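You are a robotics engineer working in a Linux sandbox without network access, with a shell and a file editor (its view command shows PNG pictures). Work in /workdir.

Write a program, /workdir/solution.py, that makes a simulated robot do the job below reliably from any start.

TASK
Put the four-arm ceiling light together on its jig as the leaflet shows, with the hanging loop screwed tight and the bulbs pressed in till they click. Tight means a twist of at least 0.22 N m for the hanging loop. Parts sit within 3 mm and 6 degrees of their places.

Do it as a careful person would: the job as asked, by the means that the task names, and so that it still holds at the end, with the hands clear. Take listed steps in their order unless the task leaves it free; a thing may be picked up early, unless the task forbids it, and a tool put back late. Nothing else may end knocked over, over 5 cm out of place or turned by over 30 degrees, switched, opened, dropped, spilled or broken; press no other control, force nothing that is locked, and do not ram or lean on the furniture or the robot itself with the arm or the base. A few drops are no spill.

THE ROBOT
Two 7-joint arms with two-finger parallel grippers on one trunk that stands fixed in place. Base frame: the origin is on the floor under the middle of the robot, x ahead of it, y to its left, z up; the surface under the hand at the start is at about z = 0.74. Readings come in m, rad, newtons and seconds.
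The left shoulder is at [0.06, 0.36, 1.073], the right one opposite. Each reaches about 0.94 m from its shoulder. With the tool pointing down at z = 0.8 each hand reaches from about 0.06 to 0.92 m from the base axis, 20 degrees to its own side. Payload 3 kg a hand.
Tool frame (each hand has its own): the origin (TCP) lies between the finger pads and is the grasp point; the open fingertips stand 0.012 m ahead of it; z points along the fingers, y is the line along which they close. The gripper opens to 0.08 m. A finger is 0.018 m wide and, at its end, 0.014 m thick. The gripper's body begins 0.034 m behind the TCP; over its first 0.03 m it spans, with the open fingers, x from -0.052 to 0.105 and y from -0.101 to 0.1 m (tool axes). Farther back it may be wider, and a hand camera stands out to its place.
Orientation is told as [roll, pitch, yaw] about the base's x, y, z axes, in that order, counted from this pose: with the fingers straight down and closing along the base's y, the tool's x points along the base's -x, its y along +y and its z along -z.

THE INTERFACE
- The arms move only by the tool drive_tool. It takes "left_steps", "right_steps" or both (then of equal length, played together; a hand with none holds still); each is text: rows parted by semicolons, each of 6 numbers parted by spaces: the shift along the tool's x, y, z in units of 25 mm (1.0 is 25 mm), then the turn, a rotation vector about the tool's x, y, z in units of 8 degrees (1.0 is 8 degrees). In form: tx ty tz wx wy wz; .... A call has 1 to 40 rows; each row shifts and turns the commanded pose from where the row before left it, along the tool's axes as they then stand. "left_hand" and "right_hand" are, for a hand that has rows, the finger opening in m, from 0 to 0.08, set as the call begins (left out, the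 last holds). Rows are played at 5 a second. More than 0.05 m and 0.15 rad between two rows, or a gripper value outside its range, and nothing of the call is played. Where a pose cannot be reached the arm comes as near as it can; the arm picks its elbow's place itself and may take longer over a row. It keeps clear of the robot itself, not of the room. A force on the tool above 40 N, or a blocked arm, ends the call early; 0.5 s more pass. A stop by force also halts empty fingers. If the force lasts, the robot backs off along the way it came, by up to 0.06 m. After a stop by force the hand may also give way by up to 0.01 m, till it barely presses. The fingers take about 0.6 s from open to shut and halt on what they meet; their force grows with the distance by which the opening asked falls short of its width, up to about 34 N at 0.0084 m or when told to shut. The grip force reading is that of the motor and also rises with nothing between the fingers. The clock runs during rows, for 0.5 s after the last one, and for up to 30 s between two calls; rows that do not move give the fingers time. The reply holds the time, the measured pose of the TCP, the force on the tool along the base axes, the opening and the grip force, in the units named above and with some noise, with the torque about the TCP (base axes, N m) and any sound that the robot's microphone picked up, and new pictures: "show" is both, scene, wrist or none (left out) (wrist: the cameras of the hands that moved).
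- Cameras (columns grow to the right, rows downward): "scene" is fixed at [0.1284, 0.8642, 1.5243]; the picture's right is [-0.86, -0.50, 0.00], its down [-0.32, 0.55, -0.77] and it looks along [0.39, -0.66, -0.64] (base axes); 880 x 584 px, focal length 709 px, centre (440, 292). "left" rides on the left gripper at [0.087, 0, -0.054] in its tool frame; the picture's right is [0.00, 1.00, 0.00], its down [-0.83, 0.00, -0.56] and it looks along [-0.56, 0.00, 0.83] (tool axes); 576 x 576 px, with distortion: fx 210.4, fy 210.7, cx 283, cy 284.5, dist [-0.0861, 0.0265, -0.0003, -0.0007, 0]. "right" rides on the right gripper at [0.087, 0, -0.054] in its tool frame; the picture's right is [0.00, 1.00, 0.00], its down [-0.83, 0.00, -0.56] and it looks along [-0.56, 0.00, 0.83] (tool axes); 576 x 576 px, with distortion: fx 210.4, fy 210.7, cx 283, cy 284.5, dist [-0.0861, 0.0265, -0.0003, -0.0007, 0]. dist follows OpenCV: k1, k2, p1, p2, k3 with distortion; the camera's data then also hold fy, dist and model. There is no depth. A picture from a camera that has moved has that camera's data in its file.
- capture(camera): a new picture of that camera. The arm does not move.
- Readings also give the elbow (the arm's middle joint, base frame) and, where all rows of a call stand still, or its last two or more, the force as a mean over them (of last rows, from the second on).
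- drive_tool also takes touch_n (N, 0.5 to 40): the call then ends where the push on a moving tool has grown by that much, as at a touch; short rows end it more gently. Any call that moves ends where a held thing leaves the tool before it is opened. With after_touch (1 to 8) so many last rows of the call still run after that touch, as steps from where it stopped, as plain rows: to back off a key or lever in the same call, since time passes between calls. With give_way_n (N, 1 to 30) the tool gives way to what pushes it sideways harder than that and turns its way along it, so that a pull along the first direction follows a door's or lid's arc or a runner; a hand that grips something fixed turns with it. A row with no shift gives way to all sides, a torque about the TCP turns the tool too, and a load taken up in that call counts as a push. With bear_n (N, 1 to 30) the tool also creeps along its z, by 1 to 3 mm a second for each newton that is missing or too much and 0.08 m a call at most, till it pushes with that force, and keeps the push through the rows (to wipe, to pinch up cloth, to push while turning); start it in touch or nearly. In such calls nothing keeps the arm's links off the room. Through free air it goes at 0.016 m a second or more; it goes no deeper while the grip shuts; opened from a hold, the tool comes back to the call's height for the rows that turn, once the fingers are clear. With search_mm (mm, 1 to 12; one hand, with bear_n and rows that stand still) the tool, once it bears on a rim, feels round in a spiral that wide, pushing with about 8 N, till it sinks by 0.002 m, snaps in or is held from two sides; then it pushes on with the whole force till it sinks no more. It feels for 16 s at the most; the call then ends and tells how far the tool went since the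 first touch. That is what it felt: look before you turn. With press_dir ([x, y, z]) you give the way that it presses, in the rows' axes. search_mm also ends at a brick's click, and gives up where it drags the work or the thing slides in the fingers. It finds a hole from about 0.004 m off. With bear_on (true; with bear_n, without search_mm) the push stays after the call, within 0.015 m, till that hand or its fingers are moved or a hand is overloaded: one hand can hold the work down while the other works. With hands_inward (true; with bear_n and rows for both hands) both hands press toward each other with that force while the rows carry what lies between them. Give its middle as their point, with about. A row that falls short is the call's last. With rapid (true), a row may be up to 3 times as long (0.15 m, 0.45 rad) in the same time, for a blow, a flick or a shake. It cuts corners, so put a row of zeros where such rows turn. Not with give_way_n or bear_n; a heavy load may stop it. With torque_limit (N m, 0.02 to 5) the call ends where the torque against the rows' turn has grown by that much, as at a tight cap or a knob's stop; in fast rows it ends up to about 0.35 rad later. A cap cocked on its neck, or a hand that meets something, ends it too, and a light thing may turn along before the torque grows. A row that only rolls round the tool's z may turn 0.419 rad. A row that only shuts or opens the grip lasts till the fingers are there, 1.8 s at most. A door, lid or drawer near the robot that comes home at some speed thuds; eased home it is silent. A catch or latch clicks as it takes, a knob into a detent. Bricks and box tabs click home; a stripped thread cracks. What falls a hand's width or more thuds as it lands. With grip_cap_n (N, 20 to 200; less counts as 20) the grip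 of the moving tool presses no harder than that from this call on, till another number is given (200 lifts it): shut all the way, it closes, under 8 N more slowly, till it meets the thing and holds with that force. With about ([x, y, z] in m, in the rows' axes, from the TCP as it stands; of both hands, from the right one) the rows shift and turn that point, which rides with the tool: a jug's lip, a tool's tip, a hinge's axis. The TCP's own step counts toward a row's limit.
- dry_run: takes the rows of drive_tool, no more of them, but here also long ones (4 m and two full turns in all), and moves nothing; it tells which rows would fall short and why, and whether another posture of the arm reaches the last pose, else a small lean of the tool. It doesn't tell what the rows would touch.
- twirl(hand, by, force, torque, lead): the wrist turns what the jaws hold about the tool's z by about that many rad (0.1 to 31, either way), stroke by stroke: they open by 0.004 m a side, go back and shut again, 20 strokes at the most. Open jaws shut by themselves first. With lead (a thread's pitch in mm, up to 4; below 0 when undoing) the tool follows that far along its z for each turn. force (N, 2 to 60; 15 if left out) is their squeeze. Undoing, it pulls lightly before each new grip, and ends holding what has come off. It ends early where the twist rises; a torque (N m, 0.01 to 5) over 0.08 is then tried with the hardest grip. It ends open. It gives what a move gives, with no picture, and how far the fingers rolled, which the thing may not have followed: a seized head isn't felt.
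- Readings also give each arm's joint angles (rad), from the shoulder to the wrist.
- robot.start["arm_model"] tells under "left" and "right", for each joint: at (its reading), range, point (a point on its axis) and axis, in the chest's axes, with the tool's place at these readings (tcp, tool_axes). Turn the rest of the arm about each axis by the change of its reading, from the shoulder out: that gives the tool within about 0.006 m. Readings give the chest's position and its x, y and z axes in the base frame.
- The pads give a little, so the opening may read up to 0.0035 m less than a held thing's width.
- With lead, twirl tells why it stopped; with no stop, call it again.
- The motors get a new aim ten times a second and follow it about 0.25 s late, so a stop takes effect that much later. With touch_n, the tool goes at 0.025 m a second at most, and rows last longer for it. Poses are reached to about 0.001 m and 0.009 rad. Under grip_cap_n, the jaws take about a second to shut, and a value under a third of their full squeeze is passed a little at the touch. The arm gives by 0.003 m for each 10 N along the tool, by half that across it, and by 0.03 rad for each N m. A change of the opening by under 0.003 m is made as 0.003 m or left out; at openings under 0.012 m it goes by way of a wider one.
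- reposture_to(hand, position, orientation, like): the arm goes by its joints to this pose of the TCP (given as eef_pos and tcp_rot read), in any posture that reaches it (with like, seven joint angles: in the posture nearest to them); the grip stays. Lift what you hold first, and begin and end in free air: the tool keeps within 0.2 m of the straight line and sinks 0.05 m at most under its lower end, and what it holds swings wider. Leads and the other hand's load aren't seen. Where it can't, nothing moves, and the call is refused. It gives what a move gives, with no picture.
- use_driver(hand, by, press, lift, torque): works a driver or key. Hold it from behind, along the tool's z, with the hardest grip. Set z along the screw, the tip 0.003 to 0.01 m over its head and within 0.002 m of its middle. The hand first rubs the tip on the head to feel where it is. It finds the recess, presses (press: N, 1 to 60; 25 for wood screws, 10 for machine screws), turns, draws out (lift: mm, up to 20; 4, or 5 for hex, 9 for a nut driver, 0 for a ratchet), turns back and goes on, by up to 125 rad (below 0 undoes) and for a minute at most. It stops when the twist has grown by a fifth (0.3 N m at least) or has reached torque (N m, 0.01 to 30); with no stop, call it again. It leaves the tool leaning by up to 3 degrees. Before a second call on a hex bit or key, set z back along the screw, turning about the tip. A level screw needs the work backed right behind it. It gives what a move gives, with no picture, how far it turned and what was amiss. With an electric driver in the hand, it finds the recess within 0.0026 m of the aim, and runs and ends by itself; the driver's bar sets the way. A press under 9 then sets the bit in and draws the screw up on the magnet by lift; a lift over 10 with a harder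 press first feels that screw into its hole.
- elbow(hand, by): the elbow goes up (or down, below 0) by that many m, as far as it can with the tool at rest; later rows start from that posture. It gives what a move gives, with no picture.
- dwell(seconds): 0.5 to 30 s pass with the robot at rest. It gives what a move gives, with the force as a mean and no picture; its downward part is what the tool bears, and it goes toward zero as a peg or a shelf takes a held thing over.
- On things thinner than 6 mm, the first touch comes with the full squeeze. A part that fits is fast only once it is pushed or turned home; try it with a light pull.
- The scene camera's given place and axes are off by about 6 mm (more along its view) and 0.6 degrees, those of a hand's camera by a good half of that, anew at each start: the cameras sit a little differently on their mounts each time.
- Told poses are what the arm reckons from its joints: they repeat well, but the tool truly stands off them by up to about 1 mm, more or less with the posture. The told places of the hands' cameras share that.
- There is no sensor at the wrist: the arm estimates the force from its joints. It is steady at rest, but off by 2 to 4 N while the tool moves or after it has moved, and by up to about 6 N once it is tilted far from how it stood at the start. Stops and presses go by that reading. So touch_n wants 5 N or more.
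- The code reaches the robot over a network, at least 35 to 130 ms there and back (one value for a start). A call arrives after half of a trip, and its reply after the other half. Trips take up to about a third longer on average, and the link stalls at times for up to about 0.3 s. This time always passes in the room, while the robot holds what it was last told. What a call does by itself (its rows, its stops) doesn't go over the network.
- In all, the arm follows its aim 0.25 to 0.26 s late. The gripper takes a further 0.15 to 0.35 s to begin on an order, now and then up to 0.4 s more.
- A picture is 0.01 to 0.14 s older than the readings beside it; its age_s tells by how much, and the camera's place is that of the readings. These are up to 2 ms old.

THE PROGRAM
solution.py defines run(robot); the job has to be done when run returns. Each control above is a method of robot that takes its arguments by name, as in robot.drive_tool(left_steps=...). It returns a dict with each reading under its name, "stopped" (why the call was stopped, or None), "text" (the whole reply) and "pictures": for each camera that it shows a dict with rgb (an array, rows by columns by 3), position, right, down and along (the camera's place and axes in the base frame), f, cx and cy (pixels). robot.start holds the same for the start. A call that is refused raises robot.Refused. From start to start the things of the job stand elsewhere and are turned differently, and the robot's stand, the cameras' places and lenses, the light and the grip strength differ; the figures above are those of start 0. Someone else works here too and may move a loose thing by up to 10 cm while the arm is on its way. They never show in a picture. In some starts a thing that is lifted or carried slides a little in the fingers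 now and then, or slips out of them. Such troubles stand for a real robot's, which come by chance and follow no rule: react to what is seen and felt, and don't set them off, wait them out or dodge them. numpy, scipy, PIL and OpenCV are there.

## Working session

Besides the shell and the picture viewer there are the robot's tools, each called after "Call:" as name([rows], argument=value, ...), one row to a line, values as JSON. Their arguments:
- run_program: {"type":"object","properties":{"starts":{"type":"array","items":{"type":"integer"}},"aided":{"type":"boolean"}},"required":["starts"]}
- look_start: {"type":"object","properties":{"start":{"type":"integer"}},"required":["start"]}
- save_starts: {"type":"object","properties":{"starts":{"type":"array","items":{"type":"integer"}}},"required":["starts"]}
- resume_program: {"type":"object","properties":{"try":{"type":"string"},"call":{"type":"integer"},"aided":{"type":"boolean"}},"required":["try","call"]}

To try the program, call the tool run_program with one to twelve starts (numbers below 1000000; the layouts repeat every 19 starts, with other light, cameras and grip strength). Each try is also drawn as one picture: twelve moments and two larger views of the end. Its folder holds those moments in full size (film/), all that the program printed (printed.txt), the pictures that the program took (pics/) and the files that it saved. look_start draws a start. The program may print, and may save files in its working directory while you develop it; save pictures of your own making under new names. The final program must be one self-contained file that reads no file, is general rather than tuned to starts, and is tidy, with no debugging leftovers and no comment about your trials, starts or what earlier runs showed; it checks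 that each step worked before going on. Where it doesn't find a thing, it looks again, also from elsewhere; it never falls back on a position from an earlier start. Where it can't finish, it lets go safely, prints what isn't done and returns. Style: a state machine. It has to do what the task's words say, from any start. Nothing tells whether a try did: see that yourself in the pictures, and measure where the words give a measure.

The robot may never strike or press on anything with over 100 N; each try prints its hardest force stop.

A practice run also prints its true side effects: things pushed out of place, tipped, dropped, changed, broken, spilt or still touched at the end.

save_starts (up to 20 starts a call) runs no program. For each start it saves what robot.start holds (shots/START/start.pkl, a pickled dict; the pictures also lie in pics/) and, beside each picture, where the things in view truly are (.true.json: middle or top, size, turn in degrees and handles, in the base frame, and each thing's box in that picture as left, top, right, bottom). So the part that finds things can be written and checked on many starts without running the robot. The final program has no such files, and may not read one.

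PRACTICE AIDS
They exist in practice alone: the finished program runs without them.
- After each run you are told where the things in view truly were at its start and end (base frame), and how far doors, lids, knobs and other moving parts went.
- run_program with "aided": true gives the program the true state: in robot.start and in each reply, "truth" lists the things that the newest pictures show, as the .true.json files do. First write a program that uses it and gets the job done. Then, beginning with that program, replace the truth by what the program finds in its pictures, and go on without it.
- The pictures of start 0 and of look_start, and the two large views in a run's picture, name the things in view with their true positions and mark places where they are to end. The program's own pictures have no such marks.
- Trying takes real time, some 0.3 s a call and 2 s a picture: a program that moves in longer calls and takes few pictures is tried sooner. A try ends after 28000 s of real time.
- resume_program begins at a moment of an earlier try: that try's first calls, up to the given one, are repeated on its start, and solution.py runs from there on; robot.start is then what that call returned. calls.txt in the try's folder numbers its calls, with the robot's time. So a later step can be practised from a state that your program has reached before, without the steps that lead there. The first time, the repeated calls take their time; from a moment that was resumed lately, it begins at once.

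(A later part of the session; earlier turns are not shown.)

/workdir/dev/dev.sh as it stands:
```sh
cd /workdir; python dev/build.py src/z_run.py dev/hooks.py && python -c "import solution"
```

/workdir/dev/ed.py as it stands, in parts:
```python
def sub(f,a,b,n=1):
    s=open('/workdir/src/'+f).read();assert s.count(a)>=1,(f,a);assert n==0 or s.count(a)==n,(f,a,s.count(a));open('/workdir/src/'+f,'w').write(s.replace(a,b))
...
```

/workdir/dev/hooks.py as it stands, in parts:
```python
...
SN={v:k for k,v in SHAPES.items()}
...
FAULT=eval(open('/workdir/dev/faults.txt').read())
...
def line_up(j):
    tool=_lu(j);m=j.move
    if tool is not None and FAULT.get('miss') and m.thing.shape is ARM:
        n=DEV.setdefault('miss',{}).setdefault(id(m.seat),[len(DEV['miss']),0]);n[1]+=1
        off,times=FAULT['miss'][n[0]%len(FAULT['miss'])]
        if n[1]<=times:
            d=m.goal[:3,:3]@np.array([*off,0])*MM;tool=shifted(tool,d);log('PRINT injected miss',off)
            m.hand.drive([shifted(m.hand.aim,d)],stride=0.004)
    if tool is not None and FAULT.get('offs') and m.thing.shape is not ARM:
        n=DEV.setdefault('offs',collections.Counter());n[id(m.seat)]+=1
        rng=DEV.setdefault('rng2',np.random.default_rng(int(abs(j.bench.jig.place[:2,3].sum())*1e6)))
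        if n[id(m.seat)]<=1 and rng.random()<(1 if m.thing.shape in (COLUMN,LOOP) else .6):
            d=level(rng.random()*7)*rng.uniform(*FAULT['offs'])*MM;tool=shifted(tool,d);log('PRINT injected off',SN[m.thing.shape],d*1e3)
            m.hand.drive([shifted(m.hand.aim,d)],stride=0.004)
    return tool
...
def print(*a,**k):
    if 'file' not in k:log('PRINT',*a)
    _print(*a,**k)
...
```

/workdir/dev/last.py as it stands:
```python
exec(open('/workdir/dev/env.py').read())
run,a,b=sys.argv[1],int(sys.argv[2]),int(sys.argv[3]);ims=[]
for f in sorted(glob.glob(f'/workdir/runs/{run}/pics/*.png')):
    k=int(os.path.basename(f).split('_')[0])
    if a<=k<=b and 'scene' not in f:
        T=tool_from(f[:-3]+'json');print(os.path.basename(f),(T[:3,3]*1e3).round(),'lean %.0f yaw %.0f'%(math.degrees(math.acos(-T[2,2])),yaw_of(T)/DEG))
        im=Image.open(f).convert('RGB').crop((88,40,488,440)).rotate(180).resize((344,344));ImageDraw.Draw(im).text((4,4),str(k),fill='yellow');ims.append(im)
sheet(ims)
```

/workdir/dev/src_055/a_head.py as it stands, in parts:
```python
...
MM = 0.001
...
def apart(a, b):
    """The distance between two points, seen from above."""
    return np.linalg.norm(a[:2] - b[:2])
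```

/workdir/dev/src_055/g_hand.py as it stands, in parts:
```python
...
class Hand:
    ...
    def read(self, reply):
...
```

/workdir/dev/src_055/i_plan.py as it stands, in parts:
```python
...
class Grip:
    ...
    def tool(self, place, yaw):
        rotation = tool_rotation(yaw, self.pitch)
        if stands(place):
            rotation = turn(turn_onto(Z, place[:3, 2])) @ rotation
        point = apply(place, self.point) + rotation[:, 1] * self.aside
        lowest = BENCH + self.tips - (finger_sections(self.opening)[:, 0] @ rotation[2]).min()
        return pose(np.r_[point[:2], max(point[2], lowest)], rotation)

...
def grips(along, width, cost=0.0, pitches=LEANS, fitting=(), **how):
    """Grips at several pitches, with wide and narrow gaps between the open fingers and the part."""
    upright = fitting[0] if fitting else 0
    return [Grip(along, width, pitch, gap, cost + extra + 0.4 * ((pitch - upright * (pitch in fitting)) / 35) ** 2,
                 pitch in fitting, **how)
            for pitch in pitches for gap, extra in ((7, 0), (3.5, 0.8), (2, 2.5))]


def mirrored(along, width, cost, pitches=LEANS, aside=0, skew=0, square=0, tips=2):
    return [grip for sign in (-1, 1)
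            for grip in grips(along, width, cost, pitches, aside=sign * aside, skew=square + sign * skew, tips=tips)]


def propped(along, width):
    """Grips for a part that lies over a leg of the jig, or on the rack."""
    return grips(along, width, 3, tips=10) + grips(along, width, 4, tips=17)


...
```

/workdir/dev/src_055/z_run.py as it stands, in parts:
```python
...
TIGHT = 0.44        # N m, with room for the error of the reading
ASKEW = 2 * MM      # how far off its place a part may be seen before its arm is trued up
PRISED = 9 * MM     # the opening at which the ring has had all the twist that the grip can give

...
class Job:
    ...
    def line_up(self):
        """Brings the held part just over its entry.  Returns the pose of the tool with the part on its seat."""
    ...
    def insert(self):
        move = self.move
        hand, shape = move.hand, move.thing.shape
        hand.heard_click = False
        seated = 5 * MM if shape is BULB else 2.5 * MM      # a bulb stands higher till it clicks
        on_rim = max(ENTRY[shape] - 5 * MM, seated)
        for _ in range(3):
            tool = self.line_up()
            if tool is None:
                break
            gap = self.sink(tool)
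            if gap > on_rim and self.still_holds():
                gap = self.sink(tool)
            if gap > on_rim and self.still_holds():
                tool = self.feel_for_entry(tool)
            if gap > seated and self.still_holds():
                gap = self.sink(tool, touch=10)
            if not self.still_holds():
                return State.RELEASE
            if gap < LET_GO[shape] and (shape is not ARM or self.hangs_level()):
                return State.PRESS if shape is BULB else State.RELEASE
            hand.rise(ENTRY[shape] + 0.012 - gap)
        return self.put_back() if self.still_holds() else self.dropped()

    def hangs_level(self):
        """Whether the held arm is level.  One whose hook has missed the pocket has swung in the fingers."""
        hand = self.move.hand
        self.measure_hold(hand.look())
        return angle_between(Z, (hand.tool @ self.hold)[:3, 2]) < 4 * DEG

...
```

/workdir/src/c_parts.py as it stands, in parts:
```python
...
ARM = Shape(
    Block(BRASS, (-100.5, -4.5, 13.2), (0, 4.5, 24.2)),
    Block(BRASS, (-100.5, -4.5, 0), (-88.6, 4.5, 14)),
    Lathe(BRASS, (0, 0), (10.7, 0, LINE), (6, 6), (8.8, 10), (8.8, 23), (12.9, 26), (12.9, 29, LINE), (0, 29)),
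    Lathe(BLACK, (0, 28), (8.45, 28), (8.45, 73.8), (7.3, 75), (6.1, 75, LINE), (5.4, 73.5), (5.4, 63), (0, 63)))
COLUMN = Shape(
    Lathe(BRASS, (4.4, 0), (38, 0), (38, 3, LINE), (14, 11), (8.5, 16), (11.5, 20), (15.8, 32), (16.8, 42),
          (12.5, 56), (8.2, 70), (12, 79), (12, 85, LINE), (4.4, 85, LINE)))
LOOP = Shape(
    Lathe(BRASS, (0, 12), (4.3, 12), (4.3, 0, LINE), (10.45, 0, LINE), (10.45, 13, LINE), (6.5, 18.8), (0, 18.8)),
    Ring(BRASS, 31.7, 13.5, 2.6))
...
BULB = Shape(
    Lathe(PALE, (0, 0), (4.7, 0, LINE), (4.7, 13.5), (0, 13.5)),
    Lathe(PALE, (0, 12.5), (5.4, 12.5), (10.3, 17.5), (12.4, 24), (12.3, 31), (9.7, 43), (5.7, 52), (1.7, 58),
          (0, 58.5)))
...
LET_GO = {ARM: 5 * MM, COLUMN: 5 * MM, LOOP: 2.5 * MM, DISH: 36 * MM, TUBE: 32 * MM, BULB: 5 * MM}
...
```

```bash
cd /workdir; sed -n 1,215p src/i_plan.py
```

```text
# ---------------------------------------------------------------- planning

class Grip:
    """A way to hold a part, in millimetres and degrees.

    along, out, aside: where the tool stands: along the part's axis, along its x, and along the line of closing.
    skew: by how much the fingers are turned from closing square across a lying part.
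    tips: how far they stay over the bench at least.
    flat: whether they must close square to the plane of a standing part.
    fits: whether the part can be put on the light like this, or only be moved."""

    def __init__(self, along, width, pitch, gap, cost, fits, out=0, aside=0, skew=0, tips=2, flat=False):
        self.point, self.width, self.aside, self.tips = np.array([out, 0, along]) * MM, width * MM, aside * MM, tips * MM
        self.pitch, self.skew, self.cost, self.fits, self.flat = pitch * DEG, skew * DEG, cost, fits, flat
        self.opening = min(self.width + 2 * gap * MM, 0.08)

    def tool(self, place, yaw):
        rotation = tool_rotation(yaw, self.pitch)
        if stands(place):
            rotation = turn(turn_onto(Z, place[:3, 2])) @ rotation
        point = apply(place, self.point) + rotation[:, 1] * self.aside
        lowest = BENCH + self.tips - (finger_sections(self.opening)[:, 0] @ rotation[2]).min()
        return pose(np.r_[point[:2], max(point[2], lowest)], rotation)

    def tools(self, place):
        if stands(place) and not self.flat:
            return [self.tool(place, yaw) for yaw in YAWS]
        yaw = heading(place[:3, 0 if stands(place) else 2]) + self.skew
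        return [self.tool(place, yaw), self.tool(place, yaw + math.pi)]

    def trouble(self, tool, thing, terrain):
        """What a pose costs over its crowding.  The fingertips must reach under the middle of a lying part."""
        under = np.inf if stands(thing.place) else apply(thing.place, self.point)[2] - BENCH - self.tips
        return 0.0 if under > 3.5 * MM else 8.0 if under > 2 * MM else np.inf

    def follow(self, tool, before, place):
        """The pose of the tool that was planned for one place of the part, for a place near it."""
        axis = 0 if stands(before) else 2
        return self.tool(place, yaw_of(tool) + heading(place[:3, axis]) - heading(before[:3, axis]))

    def backed_off(self, tool, by):
        """A pose on the way by which the hand comes."""
        return shifted(tool, Z * by)


class Pinch(Grip):
    """The last resort for a part in any attitude: the hand comes along its own axis, from any side.

    short: by how much it stops short, to hold the part with the ends of its pads."""

    def __init__(self, shape, along, width, out=0, spins=range(0, 360, 15), lay=np.eye(3), short=0):
        super().__init__(along, width, 0, 6, 7 + short / 4, False, out, tips=1)
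        self.shape, self.short = shape, short * MM
        self.rotations = lay @ np.array([tool_rotation(spin * DEG, pitch) for spin in spins for pitch in YAWS])

    def tools(self, place):
        rotations = place[:3, :3] @ self.rotations
        rotations = rotations[(rotations[:, 2, 2] < -0.49) & (np.abs(rotations[:, 2, 1]) < 0.6)]
        point = apply(place, self.point)
        tips = (rotations[:, 2] @ finger_sections(self.opening).reshape(-1, 3).T).min(1)
        raised = np.maximum(BENCH + self.tips - tips - point[2], 0)[:, None]
        on_pads = (np.abs(raised * rotations[:, 2]) < [11 * MM, 3 * MM, 11 * MM]).all(1)
        origins = point + Z * raised - self.short * rotations[:, :, 2]
        tools = [pose(origin, rotation) for origin, rotation in zip(origins[on_pads], rotations[on_pads])]
        return np.reshape([tool for tool in tools if self.passes(inverse(tool) @ place)], (-1, 4, 4))

    def passes(self, hold):
        """Whether the open hand slides over the part without touching it."""
        x, y, z = apply(hold, self.shape.points).T
        fingers = (np.abs(x) < 13 * MM) & (np.abs(y) > self.opening / 2 - MM) & (z < 15 * MM)
        return not np.any(fingers | (z < np.where(np.abs(x) < 29 * MM, -31 * MM, -41 * MM)))

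    def trouble(self, tool, thing, terrain):
        way = np.array([self.backed_off(tool, HOVER * share) for share in (0.25, 0.5, 1)])
        return crowding(way, terrain, finger_points(self.opening)).max()

    def follow(self, tool, before, place):
        return place @ inverse(before) @ tool

    def backed_off(self, tool, by):
        return tool @ pose(-Z * by)


class Drag(Grip):
    """No grip at all: the shut fingertips press on top of a low part to drag it."""

    def __init__(self):
        super().__init__(0, 0, 0, 0, 5, False)

    def tools(self, points):
        """Poses in which the tips rest on the top of a part, or on either end of its ridge."""
        ridge = points[points[:, 2] > points[:, 2].max() - 4 * MM]
        top = ridge[ridge[:, 2] > ridge[:, 2].max() - MM].mean(0)
        along = (ridge - top) @ np.linalg.svd(ridge - ridge.mean(0), full_matrices=False)[2][0]
        ends = [max(ridge[side > side.max() - 5 * MM], key=lambda point: point[2]) for side in (along, -along)]
        tips, tools = finger_sections(0)[:, 0].reshape(-1, 3), []
        for yaw, pitch, roll in itertools.product(YAWS, (*LEANS, 55, 62), (0, -22, 22)):
            rotation = tool_rotation(yaw, pitch * DEG) @ turn(X * roll * DEG)
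            corners = tips @ rotation.T
            lowest = corners[corners[:, 2] < corners[:, 2].min() + MM].mean(0)
            tools += [(pose(point - lowest, rotation), 1.5 * (point is not top) + 2 * (roll != 0)) for point in (top, *ends)]
        return map(np.array, zip(*tools))

    def follow(self, tool, before, place):
        return shifted(tool, (place - before)[:3, 3])


HOVER = 0.07    # the distance from which a part is measured before it is taken
LEANS = (0, -20, 20, -35, 35, 45)
SLIGHT = (0, -12, 12)
YAWS = np.arange(24) * 15 * DEG


def grips(along, width, cost=0.0, pitches=LEANS, fitting=(), **how):
    """Grips at several pitches, with wide and narrow gaps between the open fingers and the part."""
    upright = fitting[0] if fitting else 0
    return [Grip(along, width, pitch, gap, cost + extra + 0.4 * ((pitch - upright * (pitch in fitting)) / 35) ** 2,
                 pitch in fitting, **how)
            for pitch in pitches for gap, extra in ((7, 0), (3.5, 0.8), (2, 2.5))]


def mirrored(along, width, cost, pitches=LEANS, aside=0, skew=0, square=0, tips=2):
    return [grip for sign in (-1, 1)
            for grip in grips(along, width, cost, pitches, aside=sign * aside, skew=square + sign * skew, tips=tips)]


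def propped(along, width):
    """Grips for a part that lies over a leg of the jig, or on the rack."""
    return grips(along, width, 3, tips=10) + grips(along, width, 4, tips=17)


STANDING_GRIPS = {
    ARM: (grips(66, 16.9, fitting=LEANS)
          + [grip for out in (-45, -75) for grip in grips(19, 9, 3, out=out, flat=True)]),      # by the bar
    COLUMN: grips(79, 24, fitting=LEANS),
    LOOP: grips(40, 6, fitting=LEANS, flat=True),
    DISH: (grips(17, 57.4, fitting=LEANS)
           + grips(0, 57.4, 1.5, tips=10)                   # over a leg of the jig
           + mirrored(0, 4.5, 3, SLIGHT, aside=26.5, tips=10)),     # by the wall
    TUBE: grips(34, 23.5, fitting=LEANS) + grips(47, 23.5, 1.5, (0, -20, 20)),
    BULB: grips(31, 24.8)}
LYING_GRIPS = {
    ARM: (grips(62, 16.9, fitting=(45,)) + mirrored(62, 24, 2, skew=25)
          + [grip for out in (-35, -55, -75) for grip in grips(18.7, 11, 2, out=out, skew=90, tips=1)]),
    COLUMN: grips(42, 33.6, 0, (*LEANS, 55), (55, 45)) + grips(80, 24, 1.5, (45,), (45,)),
    DISH: grips(10, 57.4, fitting=(45,)),
    TUBE: grips(30, 23.5, fitting=(45,)) + grips(20.6, 41.2, 1.5, skew=90) + propped(30, 23.5),
    LOOP: (grips(10.5, 20.9, 0, (45,), (45,)) + grips(8, 20.9, 0, LEANS[:-1]) + mirrored(6, 25, 1.5, skew=25)
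           + grips(3, 20.9, 1) + grips(-2, 20.9, 2) + mirrored(0, 25, 2.5, skew=25)     # by the foot of its nut
           + propped(4, 20.9) + mirrored(4, 25, 4, skew=25, tips=10)
           + grips(31.7, 32.2, 2, SLIGHT, tips=1) + mirrored(31.7, 32.2, 2, SLIGHT, skew=35, tips=1)    # by the ring
           + grips(24, 47.8, 3, skew=90, tips=1)),          # end to end
    BULB: (grips(29, 24.8, fitting=(45, 35)) + mirrored(28, 31, 1.5, skew=25) + propped(27, 24.8)
           + grips(3, 9.4, 2)                               # by the cap
           + grips(29.2, 58.5, 2.5, skew=90) + mirrored(29.2, 58.5, 4, skew=10, square=90)
           + mirrored(29.2, 73, 5, aside=7, square=90) + mirrored(29.2, 73, 5, aside=7, skew=10, square=90)
           + mirrored(29.2, 73, 5, aside=7, skew=-10, square=90))}


PINCHES = [Pinch(ARM, 66, 16.9), Pinch(ARM, 45, 16.9),
           *[Pinch(ARM, 18.7, 11, out, range(0, 360, 90), turn(Y * math.pi / 2)) for out in (-30, -50, -70)],
           Pinch(COLUMN, 79, 24), Pinch(COLUMN, 42, 33.6), Pinch(COLUMN, 1.5, 76),
           Pinch(LOOP, 7, 20.9), Pinch(LOOP, 31.7, 32.2, spins=range(0, 360, 90)),
           Pinch(DISH, 6, 57.4), Pinch(DISH, 13, 57.4),
           *[Pinch(TUBE, along, 23.5) for along in (8, 20, 33)], Pinch(BULB, 28, 24.8), Pinch(BULB, 7, 9.4)]
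OUTLYING = 0.88     # from this far ahead on, the arm can reach a part in few attitudes only
FAR_PINCHES = [Pinch(shape, along, width, spins=range(0, 360, 4), short=short) for short in (4, 8)
               for shape, along, width in ((ARM, 66, 16.9), (COLUMN, 79, 24), (TUBE, 33, 23.5))]


def stands(place):
    return place[2, 2] > 0.7


def flipped(place):
    return place[2, 2] < -0.7


def grips_for(shape, place):
    usual = {} if flipped(place) else STANDING_GRIPS if stands(place) else LYING_GRIPS
    pinches = PINCHES + (FAR_PINCHES if stands(place) and place[0, 3] > OUTLYING else [])
    return usual.get(shape, []) + [pinch for pinch in pinches if pinch.shape is shape]


class Move:
    """A plan to take a thing with a hand and to put it at a goal: on a seat of the light, or aside.

    With a taker, the thing is handed over on the way, and that hand puts it at the goal."""

    def __init__(self, cost=np.inf, thing=None, hand=None, grip=None, tool=None, goal=None, seat=None, taker=None):
        self.cost, self.thing, self.hand, self.grip, self.tool = cost, thing, hand, grip, tool
        self.goal, self.seat, self.taker = goal, seat, taker
        self.missed = None      # the seat, if the thing would not go onto it

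    @property
    def hold(self):
        """The pose of the thing in the tool frame."""
        return inverse(self.tool) @ self.thing.place


def cheapest(moves):
    return min([Move(), *moves], key=lambda move: move.cost)


def takes(hands, thing, terrain, fitting=False, enough=0.0):
    """The ways in which the hands can take a thing, the best first.

    Grips that cost more in themselves than one already found, by over enough, are left out."""
    choice, moves = [grip for grip in grips_for(thing.shape, thing.place) if grip.fits or not fitting], []
    covered = 15 * terrain.overhangs(thing)
    for tier in sorted({int(grip.cost) for grip in choice}):
        if cheapest(moves).cost + enough < tier + covered:
            break
```

```bash
cd /workdir; cat > dev/z2.py <<'E'
import glob,re,collections,numpy as np
R=collections.defaultdict(list)
for f in sorted(glob.glob('runs/04[6-9]_start*/log.txt')+glob.glob('runs/05[0-4]_start*/log.txt')):
    L=open(f).read().split('\n');M={}
    for l in open(f.replace('log.txt','moves.txt')):
        m=re.match(r'\[ *(\d+) .*?-> \[(.*?)\]',l)
        if m:M[int(m[1])]=(np.array(m[2].split(),float),l)
    cur=None;state=None;inj=False
    for i,l in enumerate(L):
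        m=re.match(r'\[ *(\d+) +(\d+)\] (.*)',l)
        if not m:continue
        c,b=int(m[1]),m[3].strip()
        if b.startswith('MOVE'):cur=b.split()[2];inj=False
        if 'injected' in b:inj=True
        if b in('PRESS','RELEASE','CARRY') and state=='INSERT':
            feel=[k for k in range(c0,c+1) if k in M and 'search_mm' in M[k][1]]
            if feel:
                k=feel[-1];d=np.linalg.norm((M[c][0]-M[k-1][0])[:2])
                ok=not any('not seen' in x for x in L[i:i+14])
                R[cur].append((round(d,1),b[:3],'ok' if ok else 'BAD','inj' if inj else '',f.split('/')[1][:3]+':'+f.split('start')[1].split('/')[0],k))
        if b.isupper() and b.replace('_','').isalpha():
            state=b;c0=c
for k,v in R.items():
    v.sort();print(k,len(v),'median',v[len(v)//2][0]);print('   ',v[-6:]);print('   bad',[x for x in v if x[2]=='BAD' or x[1]=='CAR'])
E
python dev/z2.py; grep -n "search_mm" runs/053_start15*/moves.txt | cut -c1-420 | head -5
```

```text
LOOP 5 median 3.4
    [(np.float64(1.3), 'REL', 'ok', '', '047:120', 240), (np.float64(3.3), 'REL', 'ok', 'inj', '048:127', 217), (np.float64(3.4), 'REL', 'ok', 'inj', '048:126', 209), (np.float64(3.5), 'REL', 'ok', 'inj', '048:124', 197), (np.float64(4.2), 'REL', 'ok', 'inj', '048:125', 209)]
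   bad []
COLUMN 3 median 4.1
    [(np.float64(4.1), 'REL', 'ok', 'inj', '048:126', 188), (np.float64(4.1), 'REL', 'ok', 'inj', '048:127', 152), (np.float64(5.7), 'REL', 'ok', 'inj', '048:124', 175)]
   bad []
DISH 6 median 3.6
    [(np.float64(0.5), 'CAR', 'ok', 'inj', '048:127', 414), (np.float64(3.1), 'REL', 'ok', 'inj', '048:125', 331), (np.float64(3.4), 'REL', 'ok', 'inj', '048:126', 337), (np.float64(3.6), 'REL', 'ok', 'inj', '048:124', 336), (np.float64(3.8), 'REL', 'ok', 'inj', '048:127', 363), (np.float64(4.9), 'REL', 'ok', 'inj', '048:124', 400)]
   bad [(np.float64(0.5), 'CAR', 'ok', 'inj', '048:127', 414)]
TUBE 8 median 3.5
    [(np.float64(3.4), 'REL', 'ok', 'inj', '048:124', 456), (np.float64(3.4), 'REL', 'ok', 'inj', '048:126', 445), (np.float64(3.5), 'REL', 'ok', 'inj', '048:126', 405), (np.float64(4.2), 'REL', 'ok', 'inj', '048:127', 487), (np.float64(4.3), 'REL', 'ok', 'inj', '048:126', 425), (np.float64(4.4), 'REL', 'ok', 'inj', '048:125', 392)]
   bad []
BULB 25 median 2.8
    [(np.float64(3.5), 'PRE', 'ok', '', '049:137', 554), (np.float64(3.6), 'PRE', 'ok', '', '049:133', 446), (np.float64(3.6), 'PRE', 'ok', '', '049:146', 510), (np.float64(3.8), 'PRE', 'ok', 'inj', '048:124', 534), (np.float64(4.8), 'PRE', 'ok', '', '053:154', 476), (np.float64(5.0), 'PRE', 'ok', 'inj', '048:125', 585)]
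   bad []
ARM 1 median 2.3
    [(np.float64(2.3), 'REL', 'ok', '', '048:126', 149)]
   bad []
runs/053_start152/moves.txt:472:[ 472 1424.2] drive r 2 {'bear_n': 8, 'search_mm': 4, 'press_dir': [0.8209, -0.0069, 0.571]} -> [778.9  45.5 867.9] [ -0.7 -55.8  75. ] F [-1.2 -1.4  5.7] T [-0.07, -0.44, -0.41] w 22.7 q [-0.094, 1.164, 0.812, 1.351, 0.447, 0.335, -1.581] ['the right tool went since the first touch: [-0.0006, 0.0012, 0.0001]', 'stopped in row 2 (right hand): it sank and bears again, or is held from tw
runs/053_start154/moves.txt:446:[ 446 1325.0] drive r 2 {'bear_n': 8, 'search_mm': 4, 'press_dir': [0.8573, -0.0015, 0.5148]} -> [618.7  47.  868.7] [ -0.7 -59.1 105.4] F [-1.2 -0.1  4.7] T [-0.04, -0.09, 0.07] w 22.9 q [-0.351, 1.049, 0.972, 1.777, 0.417, 0.609, -1.908] ['the right tool went since the first touch: [-0.0001, -0.0024, -0.0089]', 'stopped in row 2 (right hand): it sank and bears again, or is held from 
runs/053_start154/moves.txt:476:[ 476 1403.7] drive r 2 {'bear_n': 8, 'search_mm': 4, 'press_dir': [0.75, 0.0013, 0.6615]} -> [781.7  44.6 871. ] [  0.3 -48.6  74.6] F [-2.7  0.   5.6] T [-0.19, -0.04, 0.03] w 22.8 q [-0.093, 1.169, 0.805, 1.319, 0.101, 0.396, -1.255] ['the right tool went since the first touch: [-0.0005, -0.0052, -0.0081]', 'stopped in row 2 (right hand): it sank and bears again, or is held from two
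runs/053_start155/moves.txt:481:[ 481 1377.2] drive r 2 {'bear_n': 8, 'search_mm': 4, 'press_dir': [0.8748, 0.001, 0.4845]} -> [ 728.1 -205.   867.5] [ -0.6 -61.1  60.3] F [-0.3  1.4  5.8] T [-0.07, 0.19, 0.07] w 23.0 q [-0.962, 1.342, 1.14, 2.009, -0.421, 0.051, -1.143] ['the right tool went since the first touch: [-0.001, -0.002, -0.0086]', 'stopped in row 2 (right hand): it sank and bears again, or is held from tw
runs/053_start158/moves.txt:475:[ 475 1442.8] drive r 2 {'bear_n': 8, 'search_mm': 4, 'press_dir': [0.7325, 0.0068, 0.6807]} -> [571.2  96.6 869.2] [ -1.2 -47.9 120.6] F [ 0.1 -1.   7.9] T [0.15, 0.09, 0.1] w 22.8 q [-0.264, 1.091, 1.023, 1.719, -0.038, 0.728, -1.641] ['the right tool went since the first touch: [-0.0011, 0.0033, -0.0089]', 'stopped in row 2 (right hand): it sank and bears again, or is held from two 
```

```bash
cd /workdir; cat runs/055_start164/printed.txt; python dev/last.py 055_start164 500 700 | head -70
```

```text
The arm slipped out of the fingers.
The candle tube slipped out of the fingers.
The candle tube slipped out of the fingers.
The bulb is not seen on its seat.
The light is put together.
502_right.png [ 569. -101.  905.] lean 0 yaw 30
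504_right.png [ 568. -101.  892.] lean 0 yaw 30
506_right.png [ 569. -101.  888.] lean 1 yaw 30
515_right.png [ 568. -101.  888.] lean 0 yaw 30
517_right.png [ 592. -231.  846.] lean 20 yaw -210
524_right.png [731.  63. 903.] lean 20 yaw 75
526_right.png [731.  62. 893.] lean 20 yaw 75
532_right.png [732.  62. 884.] lean 20 yaw 75
535_right.png [ 532. -449.  829.] lean 35 yaw 69
542_right.png [ 569. -105.  898.] lean 59 yaw -240
545_right.png [ 572. -110.  886.] lean 51 yaw -240
560_right.png [ 580. -113.  910.] lean 49 yaw -239
562_right.png [605. -91. 930.] lean 0 yaw -165
564_right.png [ 577. -139.  931.] lean 0 yaw -255
566_right.png [ 529. -112.  930.] lean 0 yaw 15
568_right.png [ 513. -248.  828.] lean 45 yaw -132
575_right.png [ 570. -107.  899.] lean 48 yaw -240
577_right.png [ 570. -105.  887.] lean 47 yaw -240
586_right.png [ 570. -106.  914.] lean 48 yaw -240
590_right.png [ 501. -365.  827.] lean 45 yaw -119
597_right.png [ 729. -108.  899.] lean 48 yaw 75
599_right.png [ 729. -107.  887.] lean 47 yaw 75
609_right.png [ 730. -107.  914.] lean 48 yaw 75
612_right.png [ 841. -334.  828.] lean 45 yaw -102
619_right.png [726.  65. 899.] lean 47 yaw -45
622_right.png [728.  63. 888.] lean 49 yaw -45
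632_right.png [731.  61. 915.] lean 51 yaw -45
635_right.png [ 677. -204.  828.] lean 35 yaw -48
641_right.png [ 578. -260.  788.] lean 28 yaw 0
646_right.png [ 580. -259.  828.] lean 28 yaw 0
654_left.png [ 577. -260.  829.] lean 45 yaw -180
661_left.png [571.  66. 897.] lean 48 yaw -120
663_left.png [572.  67. 886.] lean 48 yaw -120
675_left.png [571.  66. 912.] lean 48 yaw -120
678_left.png [692. -44. 970.] lean 0 yaw -210
680_left.png [684.  15. 971.] lean 0 yaw -135
682_left.png [565. 128. 930.] lean 0 yaw -60
684_left.png [485.  24. 930.] lean 0 yaw -15
686_left.png [607. -43. 970.] lean 0 yaw 30
690_left.png [569.  64. 915.] lean 1 yaw -195
700_left.png [693. -42. 970.] lean 1 yaw -210
```

```bash
cd /workdir; python dev/y8.py | cut -c1-260; sed -n 215,330p src/i_plan.py
```

```text
pitch 45 77 turn 0.3 1.0 moved [-0.9  0.2 -0.2] [1.  0.5 0.6] rim 9
   049_start133  432 [(0.55, [0.1, 0.5], 0.2, '0.3/0'), (0.55, [0.0, 0.2], 0.1, '0.5/0')] [14.2, 14.2, 4.1]
   049_start133  510 [(0.55, [1.8, 0.6], 1.2, '1.2/8'), (0.56, [0.1, 0.1], -0.0, '0.2/6')] [14.2, 14.1, 4.3]
   049_start135  523 [(0.48, [0.1, 0.2], 0.9, '0.9/4'), (0.51, [-0.1, -0.2], 0.3, '0.7/4')] [14.0, 5.3]
   049_start146  568 [(0.58, [-0.5, 0.2], 0.6, '0.6/0'), (0.61, [0.0, 0.2], -0.6, '0.5/0')] [11.8, 5.7]
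   052_start143  477 [(0.61, [-0.1, 0.1], 0.5, '0.7/4'), (0.6, [-0.3, 0.0], 0.2, '0.2/3')] [14.4, 14.4, 4.6]
   052_start143  504 [(0.51, [-0.1, 0.0], 0.8, '0.7/6'), (0.56, [0.4, -0.0], 0.1, '0.2/5')] [13.8, 5.5]
   052_start144  613 [(0.43, [-0.5, -0.2], -0.8, '1.0/6'), (0.45, [-0.4, 0.0], -0.3, '0.5/7')] [16.1, 16.2, 6.3]
   053_start157  467 [(0.49, [-1.5, -1.0], -0.2, '0.5/1'), (0.51, [0.1, -0.3], 0.9, '0.7/1')] [14.8, 6.3]
   053_start158  456 [(0.34, [-4.6, 3.0], -0.2, '0.5/2'), (0.36, [-0.5, -0.2], -0.7, '1.2/2')] [15.7, 15.7, 6.9]
pitch 35 50 turn 0.7 1.7 moved [-0.7  0.1 -0.4] [0.8 0.5 0.8] rim 14
   049_start128  541 [(0.38, [-0.9, -0.3], -0.3, '0.7/1'), (0.43, [-0.0, 0.4], -0.4, '0.4/2')] [6.1]
   049_start130  487 [(0.46, [-1.0, -0.3], -0.4, '0.5/1'), (0.49, [-0.1, 0.2], -0.1, '0.2/1')] [5.8]
   049_start130  509 [(0.5, [-0.9, -0.5], 0.4, '0.4/0'), (0.55, [-0.8, 0.0], -0.1, '0.2/0')] [6.2]
   049_start131  428 [(0.34, [-0.1, -0.5], 0.9, '1.1/2'), (0.4, [-0.1, -0.1], 0.8, '1.2/2')] [5.3]
   049_start131  464 [(0.46, [-0.3, -0.6], 0.9, '1.0/0'), (0.43, [0.2, -0.3], 0.6, '0.7/0')] [5.1]
   049_start132  398 [(0.56, [0.6, -0.7], 1.6, '1.7/94'), (0.53, [-0.0, -0.1], 0.4, '0.3/94')] [5.1]
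   049_start132  419 [(0.51, [-0.7, -0.4], 0.1, '0.2/3'), (0.49, [-0.6, -0.6], 1.4, '1.2/3'), (0.51, [-0.3, -0.0], 0.2, '0.4/2')] [6.1]
   049_start133  471 [(0.38, [-1.2, -0.2], -1.5, '1.5/5'), (0.38, [-0.6, 0.4], -0.3, '0.3/3')] [14.4, 14.3, 5.8]
   049_start134  439 [(0.61, [-0.9, -2.2], 2.0, '1.9/3'), (0.61, [-0.3, 0.5], -0.4, '0.1/1')] [5.7]
   049_start134  519 [(0.6, [0.5, -0.1], 1.0, '1.1/0'), (0.6, [0.0, -0.2], 0.0, '0.0/0')] [5.3]
   049_start135  405 [(0.64, [-0.7, -0.2], 0.4, '0.3/1'), (0.65, [-0.5, 0.2], -0.2, '0.1/1')] [6.1]
   049_start135  446 [(0.63, [-0.8, -1.8], 1.4, '1.5/1'), (0.64, [0.2, -0.2], 0.6, '1.0/1')] [5.2]
   049_start136  437 [(0.47, [-1.4, -1.0], -0.5, '0.6/1'), (0.47, [0.0, 0.3], -0.8, '0.9/1')] [6.1]
   049_start136  462 [(0.5, [-0.7, -0.6], -0.2, '0.3/1'), (0.5, [-0.3, 0.2], -0.1, '0.3/1')] [4.9]
   049_start136  485 [(0.65, [-0.1, -0.5], 1.9, '2.1/1'), (0.64, [0.6, -0.4], 0.9, '1.0/1')] [14.1, 14.1, 5.1]
   049_start137  538 [(0.48, [0.8, 0.5], -0.8, '0.7/5'), (0.49, [-0.3, 0.7], -1.3, '1.6/5')] [15.0, 15.0, 6.3]
   049_start137  572 [(0.56, [-0.5, -0.9], 0.1, '0.6/2'), (0.54, [0.2, -0.0], 0.2, '0.5/2')] [6.3]
   049_start138  416 [(0.46, [-1.2, -0.1], -0.4, '0.7/0'), (0.49, [-0.2, 0.4], -0.2, '0.4/1')] [5.5]
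   049_start138  533 [(0.51, [-0.5, -0.8], 1.2, '1.5/0'), (0.46, [0.1, -0.7], 1.6, '1.5/0')] [14.2, 14.1]
   049_start146  490 [(0.57, [-0.2, -1.0], 1.4, '1.4/0'), (0.56, [-0.0, 0.0], 0.1, '0.2/1')] [14.3, 14.3, 5.2]
   049_start146  532 [(0.48, [0.0, -0.7], 1.1, '1.1/2'), (0.55, [-0.1, -1.4], 2.5, '2.5/1')] [4.5]
   052_start139  428 [(0.54, [-0.7, 0.5], -0.5, '0.8/2'), (0.61, [-1.3, -0.7], 1.3, '1.5/3'), (0.57, [0.4, 1.0], -1.5, '1.3/1')] [14.0, 14.0, 5.0]
   052_start140  407 [(0.57, [-0.9, -0.5], 0.3, '0.6/1'), (0.55, [-0.6, 0.2], -0.2, '0.3/1')] [6.1]
   052_start141  464 [(0.58, [-0.5, -0.5], 0.6, '0.5/1'), (0.58, [0.4, -0.0], 0.7, '0.8/1')] [5.4]
   052_start142  436 [(0.34, [0.1, 0.4], 0.7, '0.5/2'), (0.33, [-0.1, 0.4], 0.0, '0.3/1')] [4.6]
   052_start144  585 [(0.34, [-3.3, -0.5], 6.3, '6.2/8')] [0.2]
   052_start145  440 [(0.47, [-0.6, -0.9], 0.7, '0.7/94'), (0.48, [0.0, -0.1], 0.3, '0.5/94')] [5.4]
   052_start147  538 [(0.4, [-0.4, 0.7], -1.3, '1.5/1'), (0.43, [-0.3, 0.3], 0.0, '0.2/2')] [5.0]
   052_start147  560 [(0.51, [0.2, -0.6], 2.1, '2.0/0'), (0.53, [0.2, -0.0], 0.9, '0.9/0')] [13.8, 14.0, 5.0]
   052_start147  585 [(0.55, [0.7, 0.5], 2.4, '2.3/4'), (0.58, [-0.3, 0.6], -0.9, '0.9/2')] [15.6, 15.7, 6.8]
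   052_start149  563 [(0.48, [-0.7, 0.8], -2.1, '1.9/0'), (0.5, [-0.3, 0.4], -0.5, '0.4/2')] [4.8]
   052_start149  609 [(0.43, [-1.2, -1.0], 1.8, '1.9/0'), (0.48, [-0.8, 0.3], 0.0, '0.1/0')] [6.1]
   052_start150  583 [(0.61, [-1.2, -0.8], 0.1, '0.1/0'), (0.62, [-0.1, 0.4], 0.3, '0.2/0')] [5.6]
   052_start150  619 [(0.55, [-1.1, -0.7], 0.6, '0.5/0'), (0.54, [-0.5, 0.1], -0.2, '0.2/0')] [6.6]
   052_start151  408 [(0.37, [0.2, 0.5], -0.4, '0.4/94'), (0.44, [-1.1, -0.3], -0.2, '0.1/94')] [14.5, 14.5, 5.8]
   052_start151  432 [(0.64, [0.4, -1.1], 1.7, '1.6/3'), (0.56, [-0.2, -0.2], 0.1, '0.2/2')] [4.9]
   052_start151  472 [(0.51, [0.0, -0.7], 0.8, '0.6/4'), (0.5, [-0.8, -1.0], 1.8, '2.0/3')] [14.8, 5.9]
   052_start151  510 [(0.4, [0.9, 0.1], 2.2, '2.4/2'), (0.42, [0.2, -0.1], 1.3, '1.3/2')] [4.4]
   053_start152  416 [(0.58, [0.3, 0.4], 0.1, '0.1/0'), (0.59, [-1.0, -0.5], 0.4, '0.3/0')] [6.0]
   053_start152  457 [(0.66, [-0.6, -0.8], -0.4, '0.4/2'), (0.64, [0.0, 0.2], 0.1, '0.2/2')] [14.4, 13.9]
   053_start154  425 [(0.53, [-0.5, -0.3], -0.5, '0.4/94'), (0.55, [0.2, -0.1], 0.3, '0.3/94')] [13.7, 13.7, 4.9]
   053_start154  455 [(0.56, [0.3, -0.7], 0.0, '0.2/7'), (0.56, [-0.1, -0.6], 0.1, '0.1/7'), (0.57, [0.2, -0.2], 0.3, '0.3/7')] [15.5, 15.5, 6.9]
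   053_start155  444 [(0.38, [-0.2, 0.6], -1.1, '1.5/1'), (0.44, [-0.4, 0.5], -1.6, '1.4/2')] [5.1]
   053_start155  465 [(0.48, [-0.7, -1.1], 1.0, '0.9/1'), (0.49, [-0.2, -0.4], 1.1, '1.1/1')] [15.3, 15.3, 6.3]
   053_start155  489 [(0.54, [-0.3, -0.1], 1.0, '1.0/1'), (0.58, [-0.4, 0.4], -0.1, '0.2/1')] [5.8]
   053_start156  414 [(0.56, [-1.5, 0.0], -0.4, '0.4/1'), (0.56, [-0.4, 0.6], 0.3, '0.7/1')] [6.1]
   053_start156  436 [(0.38, [-1.1, -0.3], 0.1, '0.2/1'), (0.39, [-0.5, 0.7], -0.4, '0.6/1')] [4.8]
   053_start156  505 [(0.45, [-0.7, 0.3], -1.0, '1.2/0'), (0.43, [-0.1, 0.4], -0.1, '0.2/0')] [4.5]
   053_start158  434 [(0.59, [-0.8, -0.9], 1.2, '1.2/3'), (0.59, [0.1, -0.2], 0.6, '0.7/2')] [6.0]
   053_start159  392 [(0.43, [-0.8, 0.1], 0.1, '0.2/0'), (0.52, [-0.1, 0.0], 0.7, '0.6/0')] [5.9]
            break
        batch = [(grip, np.array(grip.tools(thing.place))) for grip in choice if int(grip.cost) == tier]
        used = [grip for grip, tools in batch for _ in tools]
        costs = np.concatenate([grip.cost + crowding(tools, terrain, finger_points(grip.opening)) for grip, tools in batch])
        tools = np.vstack([tools for _, tools in batch])
        for k in np.flatnonzero(costs < np.inf):
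            costs[k] += used[k].trouble(tools[k], thing, terrain)
        for hand in hands:
            totals = strain(hand, tools, terrain, costs + covered + 0.25 * hand.parked)
            moves += [Move(cost, thing, hand, grip, tool) for cost, grip, tool in zip(totals, used, tools) if cost < np.inf]
    return sorted(moves, key=lambda move: move.cost)


def distinct(moves, count):
    """The first moves that differ in their hand or in how the thing sits in it, apart from a round thing's turn."""
    chosen = []
    for move in moves:
        axes = slice(0 if move.thing.shape is ARM else 2, 3)
        if len(chosen) < count and all(other.hand is not move.hand or np.abs(other.hold - move.hold)[:3, axes].max() > 0.1
                                       for other in chosen):
            chosen.append(move)
    return chosen


def best_seating(hand, shape, holds, seats, terrain):
    """Of all holds (with their costs), seats and turns on them the least awkward: its cost, hold, goal and seat."""
    spins = [pose(rotation=turn(Z * yaw)) for yaw in ([0] if shape is ARM else YAWS)]
    ways = [(k, seat.place @ spin, seat) for k in range(len(holds)) for seat in seats for spin in spins]
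    tools = np.array([goal @ inverse(holds[k][1]) for k, goal, _ in ways])
    costs = crowding(tools, terrain, seats=np.array([goal[:3, 3] for _, goal, _ in ways]))
    costs = strain(hand, tools, terrain, costs + [holds[k][0] for k, _, _ in ways])
    return costs.min(), *ways[costs.argmin()]


def plan_fitting(hands, thing, seats, terrain):
    """The best move that takes a thing straight to one of the seats."""
    best, options = Move(), takes(hands, thing, terrain, True, 2)
    if thing.shape is ARM:
        for move in options:
            move.cost += 2.5 * (move.hold[0, 0] > 0.55)     # its bar would be hidden behind the fingers
    options = distinct(sorted(options, key=lambda move: move.cost), 80 if thing.shape is ARM else 8)
    for hand in hands:
        own = [move for move in options if move.hand is hand and move.cost < best.cost]
        if own:
            cost, k, goal, seat = best_seating(hand, thing.shape, [(m.cost, m.hold) for m in own], seats, terrain)
            best = cheapest([best, Move(cost, thing, hand, own[k].grip, own[k].tool, goal, seat)])
    return best


def open_spots(terrain, bare, radius, middle):
    """Spots of the bare bench with room for a thing of this radius, the roomiest and nearest first."""
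    room = cv2.distanceTransform(np.uint8(np.pad(bare & (terrain.top == 0), 1)), cv2.DIST_L2, 5)[1:-1, 1:-1] * CELL
    spots = MAP_LOW + np.argwhere(np.ones_like(room[::10, ::10])) * 10 * CELL
    room = room[::10, ::10].ravel() - radius
    worth = np.where(room > 0.025, np.minimum(room, 0.07) - 0.06 * np.linalg.norm(spots - middle[:2], axis=1), -np.inf)
    chosen = []
    while len(chosen) < 16 and worth.max() > -np.inf:
        chosen.append(spots[worth.argmax()])
        worth[np.linalg.norm(spots - chosen[-1], axis=1) < 0.085] = -np.inf
    return chosen


def equal_holds(take):
    """The hold of a take; for a pinched round part those turns of it in which the fingers close along its x."""
    if not isinstance(take.grip, Pinch) or take.thing.shape not in ROUND:
        return [take.hold]
    return [take.hold @ pose(rotation=turn(Z * (heading(take.hold[1]) + half))) for half in (0, math.pi)]


def plan_aside(hands, thing, seats, terrain, later_terrain, bare):
    """The best move that sets a thing down where it can be taken later and fitted to one of the seats."""
    options, best = distinct(takes(hands, thing, terrain, enough=2), 16), Move()
    spots = open_spots(later_terrain, bare, thing.shape.radius, thing.middle) if options else []
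    for rest in [rest for rest in RESTS if rest.shape is thing.shape and rest.slack <= 1 and spots]:
        places = np.array([rest.at(spot, yaw) for spot in spots for yaw in YAWS[::2]])
        if stands(thing.place) and not stands(places[0]):
            continue
        later = cost_from(hands, thing.shape, places, seats, later_terrain) + thing.set_aside * (rest is thing.rest)
        later += np.linalg.norm(places[:, :2, 3] - thing.middle[:2], axis=1)
        for take, hold in [(take, hold) for take in options for hold in equal_holds(take)]:
            tools, fingers = places @ inverse(hold), finger_points(take.grip.opening)
            if take.cost + later.min() + 0.3 < best.cost and apply(tools[0], fingers)[:, 2].min() > BENCH - 0.012:
                costs = strain(take.hand, tools, terrain, take.cost + later + crowding(tools, terrain, fingers))
                goal = tools[costs.argmin()] @ take.hold
                best = cheapest([best, Move(costs.min(), thing, take.hand, take.grip, take.tool, goal)])
    return best


def free_slides(points, terrain, lengths):
    """The level shifts by which a part with these points can slide without meeting anything."""
    floor = Terrain(terrain.clutter, terrain.things, max(points[:, 2].max() + 4 * MM, BENCH + 0.04))
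    slides = [level(yaw) * length for length in lengths for yaw in YAWS]
    return [slide for slide in slides
            if floor.room(points + np.linspace(unit(slide) * 6 * MM, slide, 8)[:, None] + Z * 3 * MM).min() >= 0]


def way_out(hand, thing, terrain):
    """The shortest level shift that brings a part in the fingers from under the sill or the light; zero if it is free."""
    points = apply(thing.place, thing.shape.points)
    under_sill = points[:, 0].max() + 0.015 - SILL
    if under_sill <= 0 and terrain.overhangs(thing):
        for slide in free_slides(points, terrain, (0.015, 0.03, 0.045, 0.06)):
            tools = np.array([shifted(hand.aim, slide * share + Z * 4 * MM) for share in (0.5, 1)])
            room = strain(hand, tools, terrain, crowding(tools, terrain, finger_points(round(hand.width, 3))))
            if room.max() < np.inf and terrain.room(points[None] + slide + Z * 4 * MM)[0] > 0:
                return slide
    return -X * max(under_sill, 0)


def plan_dragging(hands, thing, terrain, bare):
    """The best move that drags a low part to where it is easier to take."""
    drag, best, points, fingers = Drag(), Move(), apply(thing.place, thing.shape.points), finger_points(0)
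    if points[:, 2].max() > BENCH + 0.036:
        return best
    tools, costs = drag.tools(points)
    costs += drag.cost + 5 * (1 + tools[:, 2, 2])
```

```bash
cd /workdir; python - <<'E'
import sys;sys.path.insert(0,'dev')
from ed import sub
sub('src/z_run.py','''ASKEW = 2 * MM      # how far off its place a part may be seen before its arm is trued up
''','''ASKEW = 1.8 * MM    # how far off its place a part may be seen before its arm is trued up
ASTRAY = 7 * MM     # a part that has gone so far sideways while it sank has slid off beside its entry
''')
sub('src/z_run.py','''            tool = self.line_up()
            if tool is None:
                break
''','''            tool = lined_up = self.line_up()
            if tool is None:
                break
''')
sub('src/z_run.py','''            if gap < LET_GO[shape] and (shape is not ARM or self.hangs_level()):
''','''            entered = gap < LET_GO[shape] and apart(hand.tool[:3, 3], lined_up[:3, 3]) < ASTRAY
            if entered and (shape is not ARM or self.hangs_level()):
''')
sub('src/i_plan.py','''    BULB: (grips(29, 24.8, fitting=(45, 35)) + mirrored(28, 31, 1.5, skew=25) + propped(27, 24.8)
''','''    BULB: (grips(29, 24.8, fitting=(45,)) + grips(29, 24.8, 0.6, (35,), (35,))
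           + mirrored(28, 31, 1.5, skew=25) + propped(27, 24.8)
''')
sub('dev/hooks.py','''        if n[id(m.seat)]<=1 and rng.random()<(1 if m.thing.shape in (COLUMN,LOOP) else .6):''','''        if n[id(m.seat)]<=1 and rng.random()<FAULT.get('offp',{}).get(SN[m.thing.shape],0):''')
E
cat dev/ed.py; echo "{'offs':(4.5,10),'offp':{'BULB':.3,'TUBE':.08}}" > dev/faults.txt; sh dev/dev.sh; diff -r src dev/src_055
```

```text
def sub(f,a,b,n=1):
    s=open('/workdir/src/'+f).read();assert s.count(a)>=1,(f,a);assert n==0 or s.count(a)==n,(f,a,s.count(a));open('/workdir/src/'+f,'w').write(s.replace(a,b))
def between_(f,a,b,new):
    s=open('/workdir/src/'+f).read();i=s.index(a);j=s.index(b,i) if b else len(s);open('/workdir/src/'+f,'w').write(s[:i]+new+s[j:])
2900 lines
Traceback (most recent call last):
  File "<stdin>", line 3, in <module>
  File "/workdir/dev/ed.py", line 2, in sub
    s=open('/workdir/src/'+f).read();assert s.count(a)>=1,(f,a);assert n==0 or s.count(a)==n,(f,a,s.count(a));open('/workdir/src/'+f,'w').write(s.replace(a,b))
      ~~~~^^^^^^^^^^^^^^^^^^^
FileNotFoundError: [Errno 2] No such file or directory: '/workdir/src/src/z_run.py'
```

```bash
cd /workdir; python - <<'E'
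import sys;sys.path.insert(0,'dev')
from ed import sub
sub('z_run.py','''ASKEW = 2 * MM      # how far off its place a part may be seen before its arm is trued up
''','''ASKEW = 1.8 * MM    # how far off its place a part may be seen before its arm is trued up
ASTRAY = 7 * MM     # a part that has gone so far sideways while it sank has slid off beside its entry
''')
sub('z_run.py','''            tool = self.line_up()
            if tool is None:
                break
''','''            tool = lined_up = self.line_up()
            if tool is None:
                break
''')
sub('z_run.py','''            if gap < LET_GO[shape] and (shape is not ARM or self.hangs_level()):
''','''            entered = gap < LET_GO[shape] and apart(hand.tool[:3, 3], lined_up[:3, 3]) < ASTRAY
            if entered and (shape is not ARM or self.hangs_level()):
''')
sub('i_plan.py','''    BULB: (grips(29, 24.8, fitting=(45, 35)) + mirrored(28, 31, 1.5, skew=25) + propped(27, 24.8)
''','''    BULB: (grips(29, 24.8, fitting=(45,)) + grips(29, 24.8, 0.6, (35,), (35,))
           + mirrored(28, 31, 1.5, skew=25) + propped(27, 24.8)
''')
sub('../dev/hooks.py','''        if n[id(m.seat)]<=1 and rng.random()<(1 if m.thing.shape in (COLUMN,LOOP) else .6):''','''        if n[id(m.seat)]<=1 and rng.random()<FAULT.get('offp',{}).get(SN[m.thing.shape],0):''')
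E
sh dev/dev.sh; diff -r src dev/src_055
```

```text
2903 lines
diff -r src/i_plan.py dev/src_055/i_plan.py
155,156c155
<     BULB: (grips(29, 24.8, fitting=(45,)) + grips(29, 24.8, 0.6, (35,), (35,))
<            + mirrored(28, 31, 1.5, skew=25) + propped(27, 24.8)
---
>     BULB: (grips(29, 24.8, fitting=(45, 35)) + mirrored(28, 31, 1.5, skew=25) + propped(27, 24.8)
diff -r src/z_run.py dev/src_055/z_run.py
36,37c36
< ASKEW = 1.8 * MM    # how far off its place a part may be seen before its arm is trued up
< ASTRAY = 7 * MM     # a part that has gone so far sideways while it sank has slid off beside its entry
---
> ASKEW = 2 * MM      # how far off its place a part may be seen before its arm is trued up
397c396
<             tool = lined_up = self.line_up()
---
>             tool = self.line_up()
409,410c408
<             entered = gap < LET_GO[shape] and apart(hand.tool[:3, 3], lined_up[:3, 3]) < ASTRAY
<             if entered and (shape is not ARM or self.hangs_level()):
---
>             if gap < LET_GO[shape] and (shape is not ARM or self.hangs_level()):
```

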